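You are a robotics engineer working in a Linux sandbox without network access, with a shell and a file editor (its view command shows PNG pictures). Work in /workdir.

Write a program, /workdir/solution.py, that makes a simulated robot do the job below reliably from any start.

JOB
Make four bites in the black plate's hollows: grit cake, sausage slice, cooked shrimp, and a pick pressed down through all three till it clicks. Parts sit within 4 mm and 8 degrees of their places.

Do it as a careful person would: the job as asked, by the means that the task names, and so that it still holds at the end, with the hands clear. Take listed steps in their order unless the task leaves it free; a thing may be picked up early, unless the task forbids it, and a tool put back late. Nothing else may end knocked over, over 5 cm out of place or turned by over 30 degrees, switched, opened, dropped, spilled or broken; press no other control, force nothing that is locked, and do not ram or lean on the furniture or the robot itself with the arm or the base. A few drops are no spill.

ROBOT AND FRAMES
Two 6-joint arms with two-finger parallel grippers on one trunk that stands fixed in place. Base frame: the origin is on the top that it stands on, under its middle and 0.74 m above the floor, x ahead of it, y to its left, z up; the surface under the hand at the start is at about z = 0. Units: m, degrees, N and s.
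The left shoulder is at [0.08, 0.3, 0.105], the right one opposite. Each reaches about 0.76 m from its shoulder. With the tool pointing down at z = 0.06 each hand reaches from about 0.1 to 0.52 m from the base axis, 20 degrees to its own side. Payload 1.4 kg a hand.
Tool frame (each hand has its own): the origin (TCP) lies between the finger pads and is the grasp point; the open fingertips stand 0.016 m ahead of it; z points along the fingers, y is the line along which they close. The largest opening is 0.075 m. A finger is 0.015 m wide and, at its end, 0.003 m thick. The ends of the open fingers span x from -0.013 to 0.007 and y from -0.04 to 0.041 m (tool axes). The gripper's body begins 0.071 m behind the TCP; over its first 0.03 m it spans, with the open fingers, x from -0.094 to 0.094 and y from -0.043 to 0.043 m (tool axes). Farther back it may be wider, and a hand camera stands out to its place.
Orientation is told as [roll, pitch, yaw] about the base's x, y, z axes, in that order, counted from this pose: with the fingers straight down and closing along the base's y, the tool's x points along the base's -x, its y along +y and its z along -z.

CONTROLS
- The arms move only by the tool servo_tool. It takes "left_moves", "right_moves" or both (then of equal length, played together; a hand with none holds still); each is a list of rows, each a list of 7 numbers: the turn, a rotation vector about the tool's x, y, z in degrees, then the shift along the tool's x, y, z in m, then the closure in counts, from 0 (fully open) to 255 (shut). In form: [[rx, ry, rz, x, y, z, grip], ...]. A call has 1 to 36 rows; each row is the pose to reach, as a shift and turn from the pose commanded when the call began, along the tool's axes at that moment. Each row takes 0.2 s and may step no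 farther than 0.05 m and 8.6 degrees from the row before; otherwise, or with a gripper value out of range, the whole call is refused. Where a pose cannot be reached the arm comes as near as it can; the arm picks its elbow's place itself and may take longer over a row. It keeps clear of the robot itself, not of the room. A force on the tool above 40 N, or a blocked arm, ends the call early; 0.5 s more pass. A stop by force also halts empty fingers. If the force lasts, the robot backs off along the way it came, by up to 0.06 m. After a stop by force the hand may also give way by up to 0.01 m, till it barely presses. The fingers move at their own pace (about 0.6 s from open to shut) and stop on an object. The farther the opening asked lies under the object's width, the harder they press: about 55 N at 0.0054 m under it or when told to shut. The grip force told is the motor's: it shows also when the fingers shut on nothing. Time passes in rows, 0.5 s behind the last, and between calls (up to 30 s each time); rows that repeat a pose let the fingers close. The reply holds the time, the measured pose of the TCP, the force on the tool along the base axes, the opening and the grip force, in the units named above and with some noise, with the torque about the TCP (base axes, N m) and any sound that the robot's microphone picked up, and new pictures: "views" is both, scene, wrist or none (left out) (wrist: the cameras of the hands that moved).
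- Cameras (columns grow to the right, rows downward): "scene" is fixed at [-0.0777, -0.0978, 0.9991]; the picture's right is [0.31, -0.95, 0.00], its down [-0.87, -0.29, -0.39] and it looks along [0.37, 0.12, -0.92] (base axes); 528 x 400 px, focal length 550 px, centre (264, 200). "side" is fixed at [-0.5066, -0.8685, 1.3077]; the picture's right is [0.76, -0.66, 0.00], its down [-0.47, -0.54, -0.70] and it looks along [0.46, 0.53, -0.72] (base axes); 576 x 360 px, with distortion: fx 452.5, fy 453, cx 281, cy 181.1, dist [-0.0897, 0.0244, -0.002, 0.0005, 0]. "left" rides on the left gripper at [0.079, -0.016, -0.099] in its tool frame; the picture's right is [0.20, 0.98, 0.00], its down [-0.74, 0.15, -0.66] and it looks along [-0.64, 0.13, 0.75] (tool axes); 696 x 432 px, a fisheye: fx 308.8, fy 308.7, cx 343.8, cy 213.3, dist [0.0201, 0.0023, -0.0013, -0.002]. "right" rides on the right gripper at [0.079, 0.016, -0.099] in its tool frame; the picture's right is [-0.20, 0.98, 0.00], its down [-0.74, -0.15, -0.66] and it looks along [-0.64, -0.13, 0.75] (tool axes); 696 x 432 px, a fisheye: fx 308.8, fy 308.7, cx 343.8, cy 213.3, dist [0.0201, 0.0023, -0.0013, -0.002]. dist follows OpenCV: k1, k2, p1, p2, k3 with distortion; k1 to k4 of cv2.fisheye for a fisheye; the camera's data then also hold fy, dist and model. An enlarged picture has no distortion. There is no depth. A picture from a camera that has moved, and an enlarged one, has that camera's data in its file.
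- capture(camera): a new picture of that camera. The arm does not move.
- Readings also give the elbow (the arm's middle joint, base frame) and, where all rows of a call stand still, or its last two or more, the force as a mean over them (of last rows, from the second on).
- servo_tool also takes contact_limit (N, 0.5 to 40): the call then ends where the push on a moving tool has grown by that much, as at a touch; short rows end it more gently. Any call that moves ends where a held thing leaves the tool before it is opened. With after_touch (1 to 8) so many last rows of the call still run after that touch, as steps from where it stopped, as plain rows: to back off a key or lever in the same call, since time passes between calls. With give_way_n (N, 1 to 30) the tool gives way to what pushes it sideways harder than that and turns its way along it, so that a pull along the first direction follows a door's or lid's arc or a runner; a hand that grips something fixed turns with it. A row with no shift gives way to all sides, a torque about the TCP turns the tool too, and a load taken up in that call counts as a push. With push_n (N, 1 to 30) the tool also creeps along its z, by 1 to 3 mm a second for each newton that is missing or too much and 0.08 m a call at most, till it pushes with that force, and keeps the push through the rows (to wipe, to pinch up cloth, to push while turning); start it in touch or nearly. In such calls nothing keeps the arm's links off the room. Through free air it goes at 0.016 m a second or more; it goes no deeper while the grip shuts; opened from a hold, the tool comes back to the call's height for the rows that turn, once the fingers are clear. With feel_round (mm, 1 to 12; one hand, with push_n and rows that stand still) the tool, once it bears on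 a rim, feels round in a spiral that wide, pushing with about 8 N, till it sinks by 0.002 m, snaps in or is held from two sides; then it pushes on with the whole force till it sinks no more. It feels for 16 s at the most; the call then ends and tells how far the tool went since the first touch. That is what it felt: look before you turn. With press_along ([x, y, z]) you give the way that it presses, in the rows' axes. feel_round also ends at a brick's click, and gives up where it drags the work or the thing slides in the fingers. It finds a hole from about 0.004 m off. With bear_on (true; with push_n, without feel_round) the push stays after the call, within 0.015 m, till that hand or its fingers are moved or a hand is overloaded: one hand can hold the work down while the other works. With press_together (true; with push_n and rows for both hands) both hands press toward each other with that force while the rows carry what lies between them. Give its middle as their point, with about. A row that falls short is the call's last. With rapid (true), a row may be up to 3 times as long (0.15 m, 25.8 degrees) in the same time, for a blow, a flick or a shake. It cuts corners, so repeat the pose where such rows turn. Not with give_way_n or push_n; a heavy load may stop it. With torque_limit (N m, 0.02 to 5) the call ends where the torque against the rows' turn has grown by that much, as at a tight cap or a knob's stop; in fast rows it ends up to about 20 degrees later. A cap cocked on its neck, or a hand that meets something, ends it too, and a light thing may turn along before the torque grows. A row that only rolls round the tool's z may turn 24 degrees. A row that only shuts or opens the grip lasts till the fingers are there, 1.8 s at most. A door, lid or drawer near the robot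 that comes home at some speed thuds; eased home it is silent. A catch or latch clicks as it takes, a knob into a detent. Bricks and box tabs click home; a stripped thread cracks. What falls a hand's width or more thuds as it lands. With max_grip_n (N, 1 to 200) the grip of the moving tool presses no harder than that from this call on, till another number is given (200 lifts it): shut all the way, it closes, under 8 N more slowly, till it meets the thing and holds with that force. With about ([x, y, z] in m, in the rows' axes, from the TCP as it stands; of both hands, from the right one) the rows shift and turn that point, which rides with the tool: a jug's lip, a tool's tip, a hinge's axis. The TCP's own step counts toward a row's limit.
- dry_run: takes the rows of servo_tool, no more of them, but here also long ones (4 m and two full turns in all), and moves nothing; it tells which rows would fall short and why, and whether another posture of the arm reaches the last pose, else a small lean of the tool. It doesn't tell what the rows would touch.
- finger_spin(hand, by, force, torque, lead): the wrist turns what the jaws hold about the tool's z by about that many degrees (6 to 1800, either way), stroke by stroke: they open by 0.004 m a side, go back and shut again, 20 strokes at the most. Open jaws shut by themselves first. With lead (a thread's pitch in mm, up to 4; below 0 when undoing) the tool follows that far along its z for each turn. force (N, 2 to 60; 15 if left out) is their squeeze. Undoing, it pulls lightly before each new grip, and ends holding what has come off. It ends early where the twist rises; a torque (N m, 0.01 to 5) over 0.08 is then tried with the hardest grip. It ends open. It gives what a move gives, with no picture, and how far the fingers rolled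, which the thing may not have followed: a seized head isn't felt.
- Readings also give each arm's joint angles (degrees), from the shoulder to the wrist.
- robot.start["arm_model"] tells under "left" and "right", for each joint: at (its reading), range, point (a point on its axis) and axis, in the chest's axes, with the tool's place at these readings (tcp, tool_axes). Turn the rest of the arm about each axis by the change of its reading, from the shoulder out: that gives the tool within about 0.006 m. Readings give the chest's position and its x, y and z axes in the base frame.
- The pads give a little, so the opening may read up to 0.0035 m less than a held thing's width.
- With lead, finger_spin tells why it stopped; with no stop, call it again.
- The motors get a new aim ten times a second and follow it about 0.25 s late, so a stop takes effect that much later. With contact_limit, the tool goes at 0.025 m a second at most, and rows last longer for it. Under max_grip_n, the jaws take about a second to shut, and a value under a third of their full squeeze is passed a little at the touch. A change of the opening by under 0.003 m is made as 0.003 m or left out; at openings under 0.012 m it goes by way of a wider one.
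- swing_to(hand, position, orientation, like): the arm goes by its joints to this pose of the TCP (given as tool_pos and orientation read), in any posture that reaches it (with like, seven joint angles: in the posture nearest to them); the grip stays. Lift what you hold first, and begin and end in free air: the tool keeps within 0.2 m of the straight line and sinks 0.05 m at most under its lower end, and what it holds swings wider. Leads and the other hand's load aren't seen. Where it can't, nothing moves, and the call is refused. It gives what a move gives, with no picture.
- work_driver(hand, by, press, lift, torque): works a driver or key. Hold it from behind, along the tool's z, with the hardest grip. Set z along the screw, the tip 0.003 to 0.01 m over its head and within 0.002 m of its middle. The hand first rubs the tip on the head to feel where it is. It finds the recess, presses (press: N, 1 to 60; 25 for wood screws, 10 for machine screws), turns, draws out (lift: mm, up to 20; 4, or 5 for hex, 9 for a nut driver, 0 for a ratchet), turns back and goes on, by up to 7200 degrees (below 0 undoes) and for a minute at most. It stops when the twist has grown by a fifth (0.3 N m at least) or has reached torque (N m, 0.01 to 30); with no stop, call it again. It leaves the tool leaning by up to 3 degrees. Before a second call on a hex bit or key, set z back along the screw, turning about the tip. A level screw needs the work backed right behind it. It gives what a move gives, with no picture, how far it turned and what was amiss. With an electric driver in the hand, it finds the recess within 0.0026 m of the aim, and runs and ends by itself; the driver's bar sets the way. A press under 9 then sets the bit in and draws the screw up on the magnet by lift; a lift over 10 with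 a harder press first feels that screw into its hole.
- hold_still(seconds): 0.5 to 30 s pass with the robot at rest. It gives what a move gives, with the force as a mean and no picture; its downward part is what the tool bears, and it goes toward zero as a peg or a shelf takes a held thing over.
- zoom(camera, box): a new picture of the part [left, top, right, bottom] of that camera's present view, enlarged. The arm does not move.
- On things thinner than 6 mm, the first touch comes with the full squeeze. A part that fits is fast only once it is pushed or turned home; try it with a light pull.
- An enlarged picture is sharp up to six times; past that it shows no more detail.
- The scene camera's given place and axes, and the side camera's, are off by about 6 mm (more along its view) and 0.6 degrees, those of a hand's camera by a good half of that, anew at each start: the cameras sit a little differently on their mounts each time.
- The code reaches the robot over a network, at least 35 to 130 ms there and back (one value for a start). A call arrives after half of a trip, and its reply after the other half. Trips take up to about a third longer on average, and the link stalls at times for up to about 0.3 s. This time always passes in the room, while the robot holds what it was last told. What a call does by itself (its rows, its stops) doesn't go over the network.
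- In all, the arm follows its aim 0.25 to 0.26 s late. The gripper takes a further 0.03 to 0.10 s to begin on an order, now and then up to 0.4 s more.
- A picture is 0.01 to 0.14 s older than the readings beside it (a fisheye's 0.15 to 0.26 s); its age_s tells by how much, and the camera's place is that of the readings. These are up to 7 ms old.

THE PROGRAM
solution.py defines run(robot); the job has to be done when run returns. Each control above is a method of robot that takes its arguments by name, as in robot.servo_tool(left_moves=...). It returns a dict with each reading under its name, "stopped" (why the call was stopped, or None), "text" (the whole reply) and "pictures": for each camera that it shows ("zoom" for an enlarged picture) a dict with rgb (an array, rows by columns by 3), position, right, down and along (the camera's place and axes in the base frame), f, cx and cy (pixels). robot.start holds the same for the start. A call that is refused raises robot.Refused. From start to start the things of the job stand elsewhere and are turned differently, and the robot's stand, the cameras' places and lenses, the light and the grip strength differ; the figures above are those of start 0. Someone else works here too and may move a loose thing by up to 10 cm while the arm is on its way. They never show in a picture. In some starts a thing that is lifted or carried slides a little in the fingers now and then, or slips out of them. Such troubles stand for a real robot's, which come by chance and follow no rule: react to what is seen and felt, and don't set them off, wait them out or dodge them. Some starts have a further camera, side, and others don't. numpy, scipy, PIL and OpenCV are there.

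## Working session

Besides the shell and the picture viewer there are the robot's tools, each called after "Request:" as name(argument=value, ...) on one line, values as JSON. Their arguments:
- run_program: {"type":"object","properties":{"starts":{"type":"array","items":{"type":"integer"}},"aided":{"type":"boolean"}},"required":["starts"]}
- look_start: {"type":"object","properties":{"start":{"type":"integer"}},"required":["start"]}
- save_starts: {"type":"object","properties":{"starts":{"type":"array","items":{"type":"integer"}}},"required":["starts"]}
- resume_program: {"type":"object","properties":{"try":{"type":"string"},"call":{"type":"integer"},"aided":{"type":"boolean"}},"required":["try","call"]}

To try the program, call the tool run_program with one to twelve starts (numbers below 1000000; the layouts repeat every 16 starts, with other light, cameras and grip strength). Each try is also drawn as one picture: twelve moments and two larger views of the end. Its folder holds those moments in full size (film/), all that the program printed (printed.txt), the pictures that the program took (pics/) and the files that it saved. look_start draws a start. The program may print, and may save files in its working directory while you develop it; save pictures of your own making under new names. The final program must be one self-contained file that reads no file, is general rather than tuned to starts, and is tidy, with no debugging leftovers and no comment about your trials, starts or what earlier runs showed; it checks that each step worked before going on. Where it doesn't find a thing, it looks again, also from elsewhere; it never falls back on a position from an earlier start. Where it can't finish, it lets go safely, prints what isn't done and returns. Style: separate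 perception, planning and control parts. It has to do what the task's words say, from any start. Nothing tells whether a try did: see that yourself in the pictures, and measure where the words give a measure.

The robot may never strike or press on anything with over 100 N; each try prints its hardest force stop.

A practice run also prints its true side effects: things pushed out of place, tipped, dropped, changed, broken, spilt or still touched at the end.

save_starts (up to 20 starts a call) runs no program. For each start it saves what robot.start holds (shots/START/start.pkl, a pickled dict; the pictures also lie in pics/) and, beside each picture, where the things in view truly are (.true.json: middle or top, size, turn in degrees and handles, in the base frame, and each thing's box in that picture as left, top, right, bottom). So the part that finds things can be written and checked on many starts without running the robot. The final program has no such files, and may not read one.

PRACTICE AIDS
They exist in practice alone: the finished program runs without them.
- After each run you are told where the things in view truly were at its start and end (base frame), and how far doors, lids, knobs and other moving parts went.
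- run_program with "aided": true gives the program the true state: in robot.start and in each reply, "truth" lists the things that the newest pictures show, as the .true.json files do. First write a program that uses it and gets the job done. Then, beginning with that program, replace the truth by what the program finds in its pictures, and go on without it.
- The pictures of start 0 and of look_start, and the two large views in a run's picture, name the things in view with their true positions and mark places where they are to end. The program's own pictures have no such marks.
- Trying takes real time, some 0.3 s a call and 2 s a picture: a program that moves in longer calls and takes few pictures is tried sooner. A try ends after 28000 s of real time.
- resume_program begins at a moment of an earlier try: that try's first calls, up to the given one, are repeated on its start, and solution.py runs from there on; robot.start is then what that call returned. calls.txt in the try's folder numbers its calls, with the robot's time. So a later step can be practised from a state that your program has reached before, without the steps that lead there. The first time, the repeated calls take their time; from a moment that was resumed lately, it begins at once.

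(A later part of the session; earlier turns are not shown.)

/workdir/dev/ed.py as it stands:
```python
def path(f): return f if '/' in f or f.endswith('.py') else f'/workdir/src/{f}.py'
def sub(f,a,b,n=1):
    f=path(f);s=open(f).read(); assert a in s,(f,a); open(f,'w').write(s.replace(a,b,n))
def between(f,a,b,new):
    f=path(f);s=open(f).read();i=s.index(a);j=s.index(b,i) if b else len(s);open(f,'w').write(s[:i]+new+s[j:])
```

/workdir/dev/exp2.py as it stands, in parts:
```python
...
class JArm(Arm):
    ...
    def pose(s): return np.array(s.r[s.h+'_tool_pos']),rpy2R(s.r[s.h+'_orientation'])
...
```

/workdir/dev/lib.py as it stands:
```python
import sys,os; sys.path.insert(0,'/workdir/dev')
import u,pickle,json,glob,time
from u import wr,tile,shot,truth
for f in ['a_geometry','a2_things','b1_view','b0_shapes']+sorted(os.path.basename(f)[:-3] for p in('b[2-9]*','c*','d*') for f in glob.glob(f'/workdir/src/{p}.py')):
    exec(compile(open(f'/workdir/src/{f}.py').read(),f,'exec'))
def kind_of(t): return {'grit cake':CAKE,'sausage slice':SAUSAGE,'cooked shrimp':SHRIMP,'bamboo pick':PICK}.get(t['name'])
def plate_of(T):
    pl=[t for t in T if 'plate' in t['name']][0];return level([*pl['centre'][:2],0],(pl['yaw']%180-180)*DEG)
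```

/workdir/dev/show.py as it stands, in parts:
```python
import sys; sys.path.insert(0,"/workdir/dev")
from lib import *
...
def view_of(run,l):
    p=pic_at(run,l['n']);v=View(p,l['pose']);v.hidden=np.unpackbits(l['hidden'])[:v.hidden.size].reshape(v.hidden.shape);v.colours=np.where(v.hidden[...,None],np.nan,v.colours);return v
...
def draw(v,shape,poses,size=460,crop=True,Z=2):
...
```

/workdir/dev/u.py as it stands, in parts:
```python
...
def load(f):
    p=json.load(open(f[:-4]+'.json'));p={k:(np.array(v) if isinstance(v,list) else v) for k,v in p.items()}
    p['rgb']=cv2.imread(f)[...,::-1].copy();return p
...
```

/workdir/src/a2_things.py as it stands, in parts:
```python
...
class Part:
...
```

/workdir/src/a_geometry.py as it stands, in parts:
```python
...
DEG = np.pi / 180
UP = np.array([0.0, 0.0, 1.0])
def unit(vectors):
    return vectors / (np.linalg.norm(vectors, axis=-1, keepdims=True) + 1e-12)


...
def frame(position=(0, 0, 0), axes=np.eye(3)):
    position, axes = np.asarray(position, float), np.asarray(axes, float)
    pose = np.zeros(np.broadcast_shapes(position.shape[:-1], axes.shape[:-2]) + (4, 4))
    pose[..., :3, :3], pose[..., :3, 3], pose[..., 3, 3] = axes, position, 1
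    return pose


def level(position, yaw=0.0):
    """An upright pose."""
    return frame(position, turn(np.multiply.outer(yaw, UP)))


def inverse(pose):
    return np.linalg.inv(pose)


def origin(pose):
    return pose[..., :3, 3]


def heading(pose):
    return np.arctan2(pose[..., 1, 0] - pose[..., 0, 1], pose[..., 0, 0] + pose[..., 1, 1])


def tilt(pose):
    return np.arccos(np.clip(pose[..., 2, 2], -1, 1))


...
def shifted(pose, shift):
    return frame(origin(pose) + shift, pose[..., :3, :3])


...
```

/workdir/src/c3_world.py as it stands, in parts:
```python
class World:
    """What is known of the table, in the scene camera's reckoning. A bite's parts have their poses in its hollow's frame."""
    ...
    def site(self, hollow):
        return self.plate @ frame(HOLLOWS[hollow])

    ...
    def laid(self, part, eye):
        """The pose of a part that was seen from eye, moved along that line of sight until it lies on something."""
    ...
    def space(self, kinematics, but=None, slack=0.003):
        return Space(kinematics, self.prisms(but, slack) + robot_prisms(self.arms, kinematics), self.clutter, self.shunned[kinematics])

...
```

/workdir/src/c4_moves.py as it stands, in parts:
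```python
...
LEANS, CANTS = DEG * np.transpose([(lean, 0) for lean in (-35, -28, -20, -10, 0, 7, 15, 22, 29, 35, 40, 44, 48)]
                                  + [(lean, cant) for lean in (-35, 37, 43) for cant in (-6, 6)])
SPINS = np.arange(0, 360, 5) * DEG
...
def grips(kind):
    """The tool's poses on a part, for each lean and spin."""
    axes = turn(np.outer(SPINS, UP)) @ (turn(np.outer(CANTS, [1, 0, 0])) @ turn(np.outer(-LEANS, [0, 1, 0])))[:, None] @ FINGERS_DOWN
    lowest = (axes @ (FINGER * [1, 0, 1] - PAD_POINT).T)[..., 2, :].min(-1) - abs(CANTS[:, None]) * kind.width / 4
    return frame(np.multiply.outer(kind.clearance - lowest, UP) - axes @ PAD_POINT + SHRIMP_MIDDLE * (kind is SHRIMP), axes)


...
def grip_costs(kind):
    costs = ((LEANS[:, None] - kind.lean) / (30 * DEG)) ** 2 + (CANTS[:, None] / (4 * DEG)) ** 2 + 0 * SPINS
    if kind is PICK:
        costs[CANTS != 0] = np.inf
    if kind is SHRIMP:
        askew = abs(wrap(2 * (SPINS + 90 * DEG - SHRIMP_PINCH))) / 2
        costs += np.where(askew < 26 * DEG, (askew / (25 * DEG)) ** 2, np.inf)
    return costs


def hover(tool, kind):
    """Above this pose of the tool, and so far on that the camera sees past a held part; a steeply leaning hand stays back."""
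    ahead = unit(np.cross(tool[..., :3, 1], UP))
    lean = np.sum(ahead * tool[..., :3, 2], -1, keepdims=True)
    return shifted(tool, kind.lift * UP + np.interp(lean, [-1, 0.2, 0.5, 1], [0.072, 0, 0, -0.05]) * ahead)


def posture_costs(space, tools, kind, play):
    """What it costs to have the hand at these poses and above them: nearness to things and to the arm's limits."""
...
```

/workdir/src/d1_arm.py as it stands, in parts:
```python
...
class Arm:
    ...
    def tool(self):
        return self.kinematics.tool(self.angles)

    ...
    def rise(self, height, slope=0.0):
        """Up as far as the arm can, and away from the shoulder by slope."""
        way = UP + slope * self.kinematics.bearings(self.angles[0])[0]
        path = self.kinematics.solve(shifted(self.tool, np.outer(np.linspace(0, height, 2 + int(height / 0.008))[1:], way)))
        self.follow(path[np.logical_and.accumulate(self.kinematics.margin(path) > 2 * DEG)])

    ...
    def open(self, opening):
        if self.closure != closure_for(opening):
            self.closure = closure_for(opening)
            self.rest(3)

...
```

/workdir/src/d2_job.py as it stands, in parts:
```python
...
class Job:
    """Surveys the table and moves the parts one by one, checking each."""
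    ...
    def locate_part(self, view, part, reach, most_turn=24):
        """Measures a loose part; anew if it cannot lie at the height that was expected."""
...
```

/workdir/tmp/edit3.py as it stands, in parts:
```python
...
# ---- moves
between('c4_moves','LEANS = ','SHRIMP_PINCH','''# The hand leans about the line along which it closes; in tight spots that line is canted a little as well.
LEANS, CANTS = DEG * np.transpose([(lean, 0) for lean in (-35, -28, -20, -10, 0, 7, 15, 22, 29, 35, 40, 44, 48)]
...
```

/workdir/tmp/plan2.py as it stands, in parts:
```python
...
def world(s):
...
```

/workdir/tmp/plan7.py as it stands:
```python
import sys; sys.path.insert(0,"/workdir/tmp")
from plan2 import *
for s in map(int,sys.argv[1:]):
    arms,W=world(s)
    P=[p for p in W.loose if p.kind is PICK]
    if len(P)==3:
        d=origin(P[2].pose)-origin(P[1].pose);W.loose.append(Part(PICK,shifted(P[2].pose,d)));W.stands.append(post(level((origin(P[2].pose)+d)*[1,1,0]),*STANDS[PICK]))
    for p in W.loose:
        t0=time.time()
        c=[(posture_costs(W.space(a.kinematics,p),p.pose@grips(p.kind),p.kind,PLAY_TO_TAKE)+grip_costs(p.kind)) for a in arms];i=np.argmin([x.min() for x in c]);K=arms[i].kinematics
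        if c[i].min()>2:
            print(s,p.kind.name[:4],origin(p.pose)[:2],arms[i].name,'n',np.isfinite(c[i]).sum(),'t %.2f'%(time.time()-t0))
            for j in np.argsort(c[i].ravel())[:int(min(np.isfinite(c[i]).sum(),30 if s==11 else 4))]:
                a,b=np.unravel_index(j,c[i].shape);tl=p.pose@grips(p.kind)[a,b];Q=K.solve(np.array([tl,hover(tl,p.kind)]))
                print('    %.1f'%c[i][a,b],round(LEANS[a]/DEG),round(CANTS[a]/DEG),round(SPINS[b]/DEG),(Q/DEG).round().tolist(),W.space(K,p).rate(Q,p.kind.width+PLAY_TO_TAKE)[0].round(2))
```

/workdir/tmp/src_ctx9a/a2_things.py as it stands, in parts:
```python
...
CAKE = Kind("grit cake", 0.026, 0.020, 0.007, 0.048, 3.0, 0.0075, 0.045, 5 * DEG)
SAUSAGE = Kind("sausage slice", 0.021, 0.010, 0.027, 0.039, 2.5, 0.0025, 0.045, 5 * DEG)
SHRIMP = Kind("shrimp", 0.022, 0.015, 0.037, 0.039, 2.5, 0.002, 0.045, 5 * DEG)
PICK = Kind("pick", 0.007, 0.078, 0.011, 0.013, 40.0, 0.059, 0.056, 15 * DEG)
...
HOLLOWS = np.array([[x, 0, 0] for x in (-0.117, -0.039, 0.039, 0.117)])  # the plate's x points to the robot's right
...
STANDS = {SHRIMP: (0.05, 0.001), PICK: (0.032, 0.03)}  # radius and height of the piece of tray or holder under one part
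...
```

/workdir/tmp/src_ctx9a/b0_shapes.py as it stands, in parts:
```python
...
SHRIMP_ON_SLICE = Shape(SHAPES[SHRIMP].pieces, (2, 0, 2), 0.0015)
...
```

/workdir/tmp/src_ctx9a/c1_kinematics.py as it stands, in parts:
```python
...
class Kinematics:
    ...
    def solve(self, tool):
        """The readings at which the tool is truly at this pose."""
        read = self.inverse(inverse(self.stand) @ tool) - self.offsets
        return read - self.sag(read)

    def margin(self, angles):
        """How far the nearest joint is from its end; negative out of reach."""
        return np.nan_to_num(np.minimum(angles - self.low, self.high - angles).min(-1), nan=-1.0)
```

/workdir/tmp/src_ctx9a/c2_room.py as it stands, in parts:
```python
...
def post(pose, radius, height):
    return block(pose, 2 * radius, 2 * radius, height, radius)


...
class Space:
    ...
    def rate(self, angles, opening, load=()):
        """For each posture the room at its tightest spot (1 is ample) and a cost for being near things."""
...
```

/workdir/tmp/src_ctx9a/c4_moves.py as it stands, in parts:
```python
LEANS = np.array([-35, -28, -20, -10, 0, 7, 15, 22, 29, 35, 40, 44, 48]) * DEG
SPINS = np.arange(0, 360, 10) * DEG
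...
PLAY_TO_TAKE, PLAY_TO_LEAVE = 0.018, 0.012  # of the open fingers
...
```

```bash
cd /workdir && cat > tmp/plan8.py <<'E'
import sys; sys.path.insert(0,"/workdir/tmp")
from plan2 import *
import lib
def setup(s,xy,kind):
    arms,W=world(s)
    P=[p for p in W.loose if p.kind is PICK]
    if len(P)==3:
        d=origin(P[2].pose)-origin(P[1].pose);W.loose.append(Part(PICK,shifted(P[2].pose,d)));W.stands.append(post(level((origin(P[2].pose)+d)*[1,1,0]),*STANDS[PICK]))
    p=min([p for p in W.loose if p.kind is kind],key=lambda p:np.linalg.norm(origin(p.pose)[:2]-xy));p.pose=level([*xy,0]);return arms,W,p
if __name__=='__main__':
  arms,W,p=setup(4,[0.615,-0.477],SAUSAGE);K=arms[0].kinematics;sp=W.space(K,p)
  S=np.arange(-10,75,5)
  for play in (0.018,0.012):
    print('play',play,'       ',' '.join('%7d'%s for s in S))
    for cant in(0,-4,-7):
      for lean in(30,34,38,42,46):
        lib.LEANS,lib.CANTS,lib.SPINS=np.array([lean*DEG]),np.array([cant*DEG]),S*DEG;grips.cache_clear();tl=p.pose@grips(SAUSAGE)[0]
        Q,Q2=K.solve(tl),K.solve(hover(tl,SAUSAGE));r,r2=sp.rate(Q,0.039+play)[0],sp.rate(Q2,0.039+play)[0]
        print('cant %2d lean %2d'%(cant,lean),' '.join('%3.0f/%-3s'%(a*10,'%.0f'%(b*10) if q[2]>13.3*DEG else 'x') if a>-1 else '   -   ' for a,b,q in zip(r,r2,Q2)))
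E
python tmp/plan8.py; sed -i 's/if c\[i\].min()>2:/if c[i].min()>1.2:/' tmp/plan7.py; python tmp/plan7.py 11 | cut -c1-150
```

```text
[([0.536, -0.2], np.float64(0.94)), ([0.536, -0.2], np.float64(0.94)), ([0.539, -0.2], np.float64(0.94)), ([0.536, -0.2], np.float64(0.94))]
play 0.018             -10      -5       0       5      10      15      20      25      30      35      40      45      50      55      60      65      70
cant  0 lean 30  -5/x    -4/x    -3/x    -4/x    -4/x    -5/x      -       -       -       -       -       -       -       -       -       -       -   
cant  0 lean 34  -5/-1   -4/-2   -3/-2   -3/-1   -4/0    -4/1    -4/x    -4/x      -       -       -       -       -       -       -       -       -   
cant  0 lean 38  -6/-1   -4/0    -3/2    -3/3    -3/1    -4/-2   -3/-3   -2/-3   -1/x     0/x      -       -       -       -       -       -       -   
cant  0 lean 42  -6/3    -4/4    -3/6    -3/5    -4/-1   -4/-6   -4/-7   -4/-6   -4/-0   -2/5     2/x      -       -       -       -       -       -   
cant  0 lean 46  -5/6    -4/8    -3/10   -3/5    -7/-0   -8/-6   -8/-10  -8/-5   -8/0    -3/6     2/x      -       -       -       -       -       -   
cant -4 lean 30  -7/-5   -6/-4   -6/-6   -6/x    -7/x    -8/x    -8/x    -8/x    -8/x      -       -       -       -       -       -       -       -   
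cant -4 lean 34  -7/-4   -6/-5   -6/-5   -6/-3   -7/-1   -7/1    -7/1    -7/1    -5/x    -3/x      -       -       -       -       -       -       -   
cant -4 lean 38  -7/-3   -6/-2   -6/-0   -6/2    -6/2    -6/-2   -6/-3   -4/-3   -2/0    -0/5     2/x      -       -       -       -       -       -   
cant -4 lean 42  -7/1    -6/2    -6/4    -6/6    -6/0    -5/-5   -4/-7   -4/-7   -4/-1   -3/5     2/10    6/x      -       -       -       -       -   
cant -4 lean 46  -7/5    -6/7    -6/9    -6/6    -7/0    -8/-6   -8/-10  -8/-6   -8/-0   -4/6     1/11    4/x      -       -       -       -       -   
cant -7 lean 30  -8/-7   -7/-6   -8/-8   -9/-9   -9/-7  -10/-4     -    -10/x    -8/x    -5/x    -3/x      -       -       -       -       -       -   
cant -7 lean 34  -8/-6   -7/-7   -8/-6   -8/-4   -9/-2   -9/0    -9/1    -7/1    -5/3    -3/6    -1/x     1/x      -       -       -       -       -   
cant -7 lean 38  -9/-5   -7/-3   -8/-1   -8/1    -8/3    -8/-2   -6/-4   -4/-4   -2/-1   -0/4     2/9     4/x      -       -       -       -       -   
cant -7 lean 42  -8/-0   -8/2    -8/4    -8/6    -8/1    -6/-5   -4/-8   -4/-7   -4/-2   -3/4     1/10    5/15    5/x      -       -       -       -   
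cant -7 lean 46  -8/4    -8/6    -8/8    -7/6    -7/0    -8/-5   -8/-10  -8/-6   -8/-1   -4/5     1/11    4/16    4/x      -       -       -       -   
play 0.012             -10      -5       0       5      10      15      20      25      30      35      40      45      50      55      60      65      70
cant  0 lean 30  -4/x    -3/x    -2/x    -2/x    -3/x    -4/x      -       -       -       -       -       -       -       -       -       -       -   
cant  0 lean 34  -4/-0   -3/-1   -2/-1   -2/-0   -3/1    -3/2    -3/x    -3/x      -       -       -       -       -       -       -       -       -   
cant  0 lean 38  -4/0    -3/1    -2/2    -2/4    -2/1    -2/-2   -3/-3   -2/-3   -1/x     1/x      -       -       -       -       -       -       -   
cant  0 lean 42  -4/3    -2/5    -2/6    -2/5    -4/-1   -4/-6   -4/-7   -4/-6   -4/-0   -2/5     2/x      -       -       -       -       -       -   
cant  0 lean 46  -4/7    -3/9    -2/10   -3/5    -7/-0   -8/-6   -8/-10  -8/-5   -8/0    -3/6     2/x      -       -       -       -       -       -   
cant -4 lean 30  -6/-4   -5/-3   -4/-4   -5/x    -6/x    -7/x    -7/x    -7/x    -7/x      -       -       -       -       -       -       -       -   
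cant -4 lean 34  -6/-3   -5/-4   -4/-4   -5/-3   -6/-1   -6/1    -6/1    -6/1    -5/x    -3/x      -       -       -       -       -       -       -   
cant -4 lean 38  -6/-2   -5/-1   -5/0    -5/2    -5/2    -5/-2   -5/-3   -4/-3   -2/0    -0/5     1/x      -       -       -       -       -       -   
cant -4 lean 42  -6/1    -5/3    -5/5    -5/6    -5/0    -4/-5   -4/-7   -4/-7   -4/-1   -3/5     2/10    6/x      -       -       -       -       -   
cant -4 lean 46  -6/5    -5/7    -5/9    -4/6    -7/0    -8/-6   -8/-10  -8/-6   -8/-0   -4/6     1/11    4/x      -       -       -       -       -   
cant -7 lean 30  -7/-5   -6/-5   -6/-6   -7/-7   -8/-7   -9/-5   -9/x    -9/x    -8/x    -6/x    -4/x      -       -       -       -       -       -   
cant -7 lean 34  -7/-5   -6/-6   -7/-5   -7/-4   -8/-2   -8/0    -8/1    -7/1    -5/3    -3/6    -1/x     1/x      -       -       -       -       -   
cant -7 lean 38  -7/-4   -6/-3   -7/-1   -7/1    -7/3    -7/-2   -7/-4   -5/-4   -3/-1   -1/4     1/9     3/x      -       -       -       -       -   
cant -7 lean 42  -8/-0   -6/2    -7/4    -7/6    -7/1    -6/-5   -4/-8   -4/-7   -4/-2   -3/4     1/10    6/15    7/x      -       -       -       -   
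cant -7 lean 46  -7/4    -7/6    -7/8    -7/6    -7/0    -8/-5   -8/-10  -8/-6   -8/-1   -4/5     1/11    4/16    4/x      -       -       -       -   
[([0.544, -0.097], np.float64(0.94)), ([0.538, -0.098], np.float64(0.96)), ([0.544, -0.099], np.float64(0.91))]
```

```bash
cd /workdir && cat > tmp/plan9.py <<'E'
import sys; sys.path.insert(0,"/workdir/tmp")
from plan8 import *
C=[setup(4,[0.615,-0.477],SAUSAGE),setup(11,[0.132,-0.38],SAUSAGE)]
lib.LEANS, lib.CANTS = DEG * np.transpose([(lean, 0) for lean in (-42,-35, -28, -20, -10, 0, 7, 15, 22, 29, 35, 40, 44, 48)]+[(lean, cant) for lean in (-35, 39, 44) for cant in (-6, 6)])
for back,low in((0.05,0),(0.08,0),(0.05,0.025),(0.03,0.035),(0.07,0.025)):
    def hv(tool,kind):
        ahead = unit(np.cross(tool[..., :3, 1], UP));lean = np.sum(ahead * tool[..., :3, 2], -1, keepdims=True)
        return shifted(tool, (kind.lift-np.interp(lean,[0.5,1],[0,low])) * UP + np.interp(lean, [-1, 0.2, 0.5, 1], [0.072, 0, 0, -back]) * ahead)
    lib.hover=hv
    for (arms,W,p),n in zip(C,(8,40)):
        if n>8 and (back,low)!=(0.05,0): continue
        K=arms[0].kinematics;c=posture_costs(W.space(K,p),p.pose@grips(p.kind),p.kind,PLAY_TO_TAKE)+grip_costs(p.kind)
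        print(back,low,np.isfinite(c).sum())
        for j in np.argsort(c.ravel())[:int(min(np.isfinite(c).sum(),n))]:
            a,b=np.unravel_index(j,c.shape);tl=p.pose@grips(p.kind)[a,b];Q=K.solve(np.array([tl,hv(tl,p.kind)]))
            print('    %.1f'%c[a,b],round(lib.LEANS[a]/DEG),round(lib.CANTS[a]/DEG),round(SPINS[b]/DEG),(Q[0]/DEG).round().astype(int),(Q[1,2:4]/DEG).round(),W.space(K,p).rate(Q,p.kind.width+PLAY_TO_TAKE)[0].round(2))
E
python tmp/plan9.py | cut -c1-110
```

```text
[([0.536, -0.2], np.float64(0.94)), ([0.536, -0.2], np.float64(0.94)), ([0.539, -0.2], np.float64(0.94)), ([0.
[([0.544, -0.097], np.float64(0.94)), ([0.538, -0.098], np.float64(0.96)), ([0.544, -0.099], np.float64(0.91))
0.05 0 2
    5.6 44 -6 45 [-26  61  27  68  39  65] [15. 81.] [0.56 1.62]
    6.6 39 -6 40 [-24  60  29  67  32  59] [18. 78.] [0.22 0.95]
0.05 0 23
    0.8 -10 0 270 [-64 -14 130  73   4 -26] [119.  84.] [0.62 1.18]
    1.0 -10 0 265 [-66 -15 131  73   4 -29] [119.  84.] [0.57 1.38]
    1.1 -10 0 260 [-68 -16 131  73   5 -32] [120.  84.] [0.54 1.37]
    1.3 0 0 270 [-59 -26 135  71  -1 -31] [124.  82.] [0.45 0.95]
    1.3 -10 0 275 [-62 -13 130  73   3 -23] [118.  84.] [0.5  0.99]
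    1.9 -20 0 275 [-65  -2 125  76   6 -19] [111.  88.] [0.47 1.22]
    2.0 -10 0 255 [-70 -17 132  73   5 -35] [121.  84.] [0.35 1.15]
    2.1 -28 0 280 [-64   8 120  80   7 -14] [105.  92.] [0.57 1.3 ]
    2.1 -20 0 280 [-63  -1 124  76   5 -16] [111.  88.] [0.41 1.09]
    2.2 0 0 275 [-57 -25 134  71  -1 -28] [124.  81.] [0.29 0.85]
    2.4 -20 0 270 [-68  -3 125  76   7 -21] [112.  88.] [0.34 1.35]
    2.5 0 0 265 [-60 -26 135  71  -1 -35] [125.  82.] [0.26 0.75]
    2.7 -28 0 285 [-62   8 119  80   5 -12] [104.  93.] [0.43 1.21]
    2.8 -10 0 280 [-60 -13 129  73   3 -20] [118.  84.] [0.24 0.79]
    2.8 -20 0 265 [-70  -4 126  76   8 -24] [113.  88.] [0.27 1.47]
    3.1 -20 0 260 [-72  -5 127  75   8 -26] [114.  87.] [0.24 1.6 ]
    3.1 -20 0 255 [-75  -6 128  75   9 -29] [115.  87.] [0.23 1.73]
    3.1 -20 0 250 [-77  -7 129  75  10 -32] [116.  87.] [0.23 1.68]
    3.1 -20 0 245 [-79  -8 130  75  11 -34] [117.  87.] [0.23 1.43]
    3.2 -20 0 285 [-60   0 123  77   4 -14] [110.  88.] [0.21 0.97]
    3.4 -28 0 275 [-67   7 121  79   8 -16] [106.  92.] [0.29 1.39]
    3.5 -28 0 290 [-59   9 119  80   4 -10] [104.  93.] [0.28 1.12]
    3.9 -35 0 280 [-66  15 116  83   8 -12] [100.  97.] [0.36 1.42]
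0.08 0 2
    5.5 44 -6 45 [-26  61  27  68  39  65] [18. 81.] [0.56 1.81]
    6.4 39 -6 40 [-24  60  29  67  32  59] [21. 77.] [0.22 1.01]
0.05 0.025 2
    5.4 44 -6 45 [-26  61  27  68  39  65] [20. 78.] [0.56 1.4 ]
    6.5 39 -6 40 [-24  60  29  67  32  59] [21. 76.] [0.22 0.92]
0.03 0.035 2
    5.4 44 -6 45 [-26  61  27  68  39  65] [20. 77.] [0.56 1.23]
    6.5 39 -6 40 [-24  60  29  67  32  59] [20. 76.] [0.22 0.89]
0.07 0.025 2
    5.4 44 -6 45 [-26  61  27  68  39  65] [21. 78.] [0.56 1.49]
    6.4 39 -6 40 [-24  60  29  67  32  59] [22. 75.] [0.22 0.96]
```

```bash
cd /workdir && python - <<'E'
import sys; sys.path.insert(0,"/workdir/dev")
from ed import *
sub('c4_moves','for lean in (-35, 37, 43) for','for lean in (-35, 39, 44) for')
sub('c4_moves','''    return shifted(tool, kind.lift * UP + np.interp(lean, [-1, 0.2, 0.5, 1], [0.072, 0, 0, -0.05]) * ahead)''','''    height = kind.lift - np.interp(lean, [0.5, 1], [0, 0.03])
    return shifted(tool, height * UP + np.interp(lean, [-1, 0.2, 0.5, 1], [0.072, 0, 0, -0.08]) * ahead)''')
sub('c4_moves','costs[CANTS != 0] = np.inf','costs[(CANTS != 0) | (LEANS > 36 * DEG)] = np.inf')
sub('d1_arm','np.logical_and.accumulate(self.kinematics.margin(path) > 2 * DEG)','np.logical_and.accumulate((self.kinematics.margin(path) > 2 * DEG) & (path[:, 2] > 10 * DEG))')
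E
grep -E "SETBACK|survey|TILTED" runs/032_start10/trace.txt | head -8 | cut -c1-160; grep -E "SETBACK|survey|TILTED" runs/032_start5/trace.txt | head -14 | cut -c1-160
cat > tmp/fall1.py <<'E'
import sys; sys.path.insert(0,"/workdir/dev")
from show import *
run='/workdir/runs/032_start10';L=pickle.load(open(run+'/log.pkl','rb'))
for l in L:
    if l['tag']=='part' and l['reach']==0.004 and l['kind']=='sausage slice': break
print(l['n'],l['score']);v=view_of(run,l)
W=World([]);pl=[x for x in L if x['tag']=='plate' and x['n']<l['n']][-1]['result'];
h=0;W.plate=level(origin(l['prior'])*[1,1,0],heading(pl))@frame(-HOLLOWS[h])
W.bites[0]=[Part(CAKE,level([0,0,0.007])),Part(SAUSAGE,level([0,0,0.027]))]
J=Job.__new__(Job);J.world=W
t0=time.time();c=Part(SHRIMP,W.site(0)@level(SHRIMP.seat*UP));p=J.locate_part(v,c,0.045,180);print(time.time()-t0,p.score,origin(inverse(W.site(0))@p.pose),tilt(p.pose)/DEG)
print([t for t in l['truth'] if 'shri' in t['name'] and t['centre'][2]>0.03],origin(W.site(0)))
wr('tmp/a.png',draw(v,SHRIMP_ON_SLICE,[c.pose,p.pose]))
for kind,nb in((SAUSAGE,1),(SHRIMP,2),(CAKE,0)):
  W.bites[0]=[Part(CAKE,level([0,0,0.007])),Part(SAUSAGE,level([0,0,0.027]))][:nb]
  o=[]
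  for d in np.arange(0,0.08,0.006):
    q=Part(kind,W.site(0)@level([0,d,0.02]));t0=time.time();r=W.laid(q,origin(q.pose)+UP);o.append('%.0f:%.0f/%.0f'%(d*1e3,origin(r)[2]*1e3,tilt(r)/DEG))
  print(kind.name,*o,'%.2f s'%(time.time()-t0))
E
python tmp/fall1.py
```

```text
21 13 survey plate [0.297 0.092 -0.000] -90.7 card [0.527 0.091 0.000] [4, 4, 4, 4] spots 12
215 325 SETBACK the left arm stopped: stopped in row 4 (left hand): the held thing left the tool; the commanded pose is now the measured one
235 332 survey plate [0.297 0.092 -0.000] -90.7 card [0.527 0.091 0.000] [0, 3, 3, 4] spots 12
298 438 SETBACK the fingers did not get round a shrimp
317 446 survey plate [0.297 0.092 -0.000] -90.7 card [0.527 0.091 0.000] [0, 3, 3, 4] spots 12
387 562 SETBACK the left arm stopped: stopped in row 3 (left hand): the held thing left the tool; the commanded pose is now the measured one
407 571 survey plate [0.297 0.092 -0.000] -90.7 card [0.527 0.091 0.000] [0, 3, 3, 4] spots 12
476 681 SETBACK the sausage slice of bite 1 is not to be seen
27 13 survey plate [0.309 0.085 -0.000] -93.4 card [0.514 0.080 0.000] [4, 3, 4, 4] spots 12
202 269 SETBACK the fingers did not close on a grit cake
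229 275 survey plate [0.309 0.085 -0.000] -93.4 card [0.514 0.080 0.000] [2, 4, 4, 4] spots 12
264 349 SETBACK the right arm stopped: stopped in row 7 (right hand): the held thing left the tool; the commanded pose is now the measured one
291 358 survey plate [0.309 0.085 -0.000] -93.4 card [0.514 0.080 0.000] [1, 4, 4, 4] spots 12
395 543 SETBACK the left arm stopped: stopped in row 7 (left hand): the held thing left the tool; the commanded pose is now the measured one
423 550 survey plate [0.309 0.085 -0.000] -93.4 card [0.514 0.080 0.000] [1, 4, 4, 4] spots 12
508 698 SETBACK no grit cake is to be found
535 704 survey plate [0.309 0.085 -0.000] -93.4 card [0.514 0.080 0.000] [0, 4, 4, 4] spots 12
591 791 SETBACK no grit cake is to be found
618 799 survey plate [0.309 0.085 -0.000] -93.4 card [0.514 0.080 0.000] [0, 4, 4, 4] spots 12
674 883 SETBACK no grit cake is to be found
701 891 survey plate [0.309 0.085 -0.000] -93.4 card [0.514 0.080 0.000] [0, 4, 4, 4] spots 12
757 974 SETBACK no grit cake is to be found
221 0.5405405405405406
0.6445391178131104 0.8662790697674418 [ 0.01  -0.003  0.037] 0.0
[{'name': 'cooked shrimp', 'centre': [0.313, 0.207, 0.044], 'size': [0.043, 0.047, 0.015], 'yaw': 20.0, 'tilt': 0, 'foot_top_z': [0.037, 0.052]}] [0.299 0.209 0.   ]
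sausage slice 0:27/0 6:27/0 12:27/0 18:27/0 24:27/0 30:26/40 36:22/40 42:16/39 48:12/31 54:9/24 60:7/19 66:5/0 72:5/0 78:5/0 0.01 s
shrimp 0:37/0 6:37/0 12:37/0 18:37/0 24:37/40 30:33/40 36:27/40 42:17/37 48:12/29 54:9/23 60:8/20 66:7/17 72:5/0 78:5/0 0.01 s
grit cake 0:7/0 6:10/6 12:11/8 18:12/12 24:12/12 30:12/0 36:12/0 42:12/0 48:13/26 54:9/20 60:8/18 66:7/15 72:5/0 78:5/0 0.01 s
```

View /workdir/tmp/a.png

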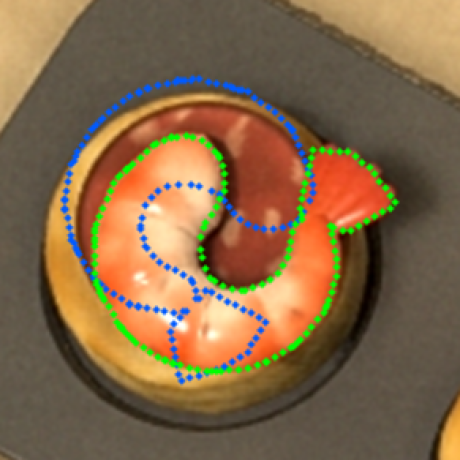

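```bash
cd /workdir && cat dev/build.sh && cat dev/trace.py && cat dev/log.py && wc -l src/*
```

```text
#!/bin/bash
# usage: build.sh [tail files]
cd /workdir; cat src/a_geometry.py src/a2_things.py src/b1_view.py src/b0_shapes.py src/b[2-9]*.py src/c*.py src/d*.py "$@" > ${OUT:-solution.py}


# ---- dev trace
_KN={'grit cake':CAKE,'sausage slice':SAUSAGE,'cooked shrimp':SHRIMP,'bamboo pick':PICK}
_U=np.array([1e3,1e3,1e3,1/DEG,1/DEG,1/DEG]);_G={}
def _f(x,n=1): return '['+' '.join('%.*f'%(n,v) for v in np.ravel(x))+']'
def P(*a):
    open('trace.txt','a').write('%d %.0f '%(_G['r'].n,_G['r'].clock)+' '.join(map(str,a))+'\n')
def _keep(tag,view,**k):
    LOG.append(dict(tag=tag,n=_G['r'].n,pose=view.pose,hidden=np.packbits(view.hidden),truth=_G['r'].truth,**k))
def _wrapf(name,after):
    f=globals()[name]
    def g(*a,**k):
        r=f(*a,**k);after(r,*a,**k);return r
    globals()[name]=g
def _wrapm(cls,name,after=None,before=None):
    f=getattr(cls,name)
    def g(*a,**k):
        if before: before(*a,**k)
        r=f(*a,**k)
        if after: after(r,*a,**k)
        return r
    setattr(cls,name,g)
def _true(kind,pose):
    """truth of the nearest such part relative to the true plate, in my plate frame; and mine"""
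    T=_G['r'].truth;W=_G['job'].world
    if not T or W.plate is None: return ''
    for t in T:
        if 'plate' in t['name']: _G['plate']=level([*t['centre'][:2],0],(t['yaw']%180-180)*DEG)
    C=[t for t in T if _KN.get(t['name']) is kind]
    if not C or 'plate' not in _G: return ''
    mine=inverse(W.plate)@pose;loc=[apply(inverse(_G['plate']),[*t['centre'][:2],t['foot_top_z'][0]]) for t in C];i=np.argmin([np.linalg.norm(l-origin(mine)) for l in loc])
    return 'vs true %s tilt %s'%(_f((origin(mine)-loc[i])*1e3),C[i].get('tilt'))+(' yaw %.0f'%(wrap(heading(mine)-C[i]['yaw']*DEG+heading(_G['plate']))/DEG) if kind is SHRIMP else '')
def _mp(r,view,part,reach,*a,**k):
    if reach==0.008 and r.score<0.6: return
    P('  measure',part.kind.name[:4],_f(origin(r.pose),3),'d',_f((difference(r.pose,part.pose)*_U)[[0,1,2,5]]),'sup %.2f'%r.score,'cand %.2f'%part.score,_true(r.kind,r.pose));_keep('part',view,kind=part.kind.name,prior=part.pose,reach=reach,result=r.pose,score=r.score)
def _mh(r,view,part,tool,opening):
    P('  held',part.kind.name[:4],'d(tool)',_f(difference(inverse(tool)@r.pose,inverse(tool)@part.pose)*_U),'sup %.2f'%r.score,'tilt %.1f'%(tilt(r.pose)/DEG),'grip %.1f'%max(a.squeeze for a in _G['job'].arms),_true(r.kind,r.pose));_keep('held',view,kind=part.kind.name,prior=part.pose,tool=tool,opening=opening,result=r.pose,score=r.score)
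def _ml(r,view,plate):
    P('  plate d',_f(difference(r.pose,plate)*_U),'sup %.2f'%r.support);_keep('plate',view,prior=plate,result=r.pose)
_wrapf('measure_part',_mp);_wrapf('measure_held',_mh);_wrapf('measure_plate',_ml)
_wrapf('calibrate',lambda r,s,K,m,p,l:P('calib',_f(r[2]),'plate d',_f(difference(r[1],p)*_U),'off',_f(K.offsets/DEG)))
_wrapm(Arm,'settle',lambda r,a,*b,**k:P('  settle',_f(r*_U),'calls',_G['r'].n-_G['n0']),lambda *a,**k:_G.update(n0=_G['r'].n))
def _fo(r,a,*b,**k):
    if _G.get('settling'): _G['hist'].append((_f((a.aim-a.angles)/DEG,2),_f((b[0][-1]-a.angles)/DEG,2),_f(a.way,0),_f(_G['r'].last[a.name+'_ft_force'])))
_wrapm(Arm,'follow',_fo)
def _se(r,a,*b,**k):
    _G['settling']=False
    if len(_G['hist'])>6:
        P('     angles',_f(a.angles/DEG,0))
        for h in _G['hist']: P('     aim-read %s goal-read %s way %s F %s'%h)
_wrapm(Arm,'settle',_se,lambda *a,**k:_G.update(settling=True,hist=[]))
_wrapm(Arm,'first_barred',lambda r,a,q:r is None or P('  BARRED',a.name,r,'of',len(q),_f(q[r]/DEG,0),'%.3f'%a.opening))
_wrapm(Arm,'snapshot',lambda r,a:a.calibrated or LOG.append(dict(tag='cal',n=_G['r'].n,arm=a.name,angles=r.angles,opening=r.opening,mount=a.mount,plate=_G['job'].world.plate)))
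_wrapm(Arm,'shut',lambda r,a,f:P('  shut %.4f %.1f N'%(a.opening,a.squeeze)))
_wrapm(Arm,'press',lambda r,a,t,f:P('  press',r,_f(difference(a.tool,t)*_U),'calls',_G['r'].n-_G['n0']),lambda a,t,f:(_G.update(n0=_G['r'].n),P('  before press',_f(difference(a.tool,t)*_U))))
_wrapm(Job,'choose',lambda m,*a:P('MOVE',m.part.kind.name,m.arm.name,_f(origin(m.part.pose),3),'->',m.hollow if m.spot is None else _f(origin(m.spot),3),'cost %.1f lean %.0f'%(m.cost,np.arccos(-m.grip[2,2])/DEG)))
def _sv(r,j):
    W=j.world;P('survey plate',_f(origin(W.plate),3),'%.1f'%(heading(W.plate)/DEG),'card',_f(origin(W.card),3),[sum(p.kind is k for p in W.loose) for k in KINDS],'spots',len(W.spots))
    cv2.imwrite('clutter%d.png'%_G['r'].n,np.uint8(np.clip(128+W.clutter*2000,0,255)).T[::-1,::-1])
_wrapm(Job,'survey',_sv)
def _acc(r,w,part,h):
    p=inverse(w.site(h))@part.pose
    P('PLACED' if r else 'LEFT LOOSE',part.kind.name,h,_f(origin(p)*1e3),'%.1f'%((heading(p)-SHRIMP_TURN)/DEG) if part.kind is SHRIMP else '')
_wrapm(World,'accept',_acc)
def _gc(j):
    if j.move: P('  get clear holding',j.move.part.kind.name,'opening %.4f'%j.move.arm.opening,'tool',_f(origin(j.move.arm.tool),3))
_wrapm(Job,'get_clear',None,_gc)
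def _tr(r,j):
    for t in _G['r'].truth or []:
        if t['name'] in _KN and (t.get('tilt') or 0)>3: P('  TILTED',t['name'],_f(t['centre'],3),'foot/top',_f(t['foot_top_z'],3),'tilt',t.get('tilt'))
    P('  bites',[len(b) for b in j.world.bites],'strays',[(p.kind.name,_f(origin(p.pose),3)) for p in j.world.strays()])
_wrapm(Job,'survey',_tr)
_wrapm(Job,'__init__',lambda r,j,robot:(_G.update(job=j),LOG.append(dict(tag='start',n=0,start={k:v for k,v in robot.start.items() if k!='pictures'}))))
_si=Setback.__init__
def _sb(s,m): _si(s,m);P(type(s).__name__.upper(),m.replace('\n',' ')[:200])
Setback.__init__=_sb
_run=run
def run(robot):
    _G['r']=r=Spy(robot);t0=time.time()
    try: _run(r)
    except Exception: traceback.print_exc();P(traceback.format_exc())
    finally: save();print('calls',r.n,'clock',r.clock,'real %.0f cpu %.0f'%(time.time()-t0,time.process_time()))
MOST_SETBACKS=8


# ---- dev
import pickle, time, os, traceback
np.set_printoptions(suppress=True, linewidth=200, precision=3)
LOG = []
class Spy:
    def __init__(s, robot):
        s.r = robot; s.start = robot.start; s.Refused = robot.Refused; s.clock = 0; s.truth = robot.start.get('truth'); s.n = 0; s.last = robot.start
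    def __getattr__(s, name):
        f = getattr(s.r, name)
        def call(**k):
            r = f(**k); s.n += 1; s.clock = r.get('clock', s.clock); s.last = r
            if r.get('truth'): s.truth = r['truth']
            x = [x for x in r['text'].split('\n') if not x.startswith(('left_', 'right_', 'chest', 'clock', 'taken')) and 'joints allow' not in x and 'times;' not in x and 'stops so far' not in x and not x.startswith('stopped in')]
            if (x or r['stopped']) and name != 'dry_run': print('  !!', s.n, s.clock, name, x, r['stopped'])
            return r
        return call
def save(): pickle.dump(LOG, open('log.pkl', 'wb'))
   47 src/a2_things.py
  111 src/a_geometry.py
  112 src/b0_shapes.py
  133 src/b1_view.py
   74 src/b2_find.py
   68 src/b3_fit.py
   57 src/b4_calibrate.py
   46 src/b5_measure.py
   97 src/c1_kinematics.py
  148 src/c2_room.py
  132 src/c3_world.py
  134 src/c4_moves.py
  244 src/d1_arm.py
  413 src/d2_job.py
 1816 total
```

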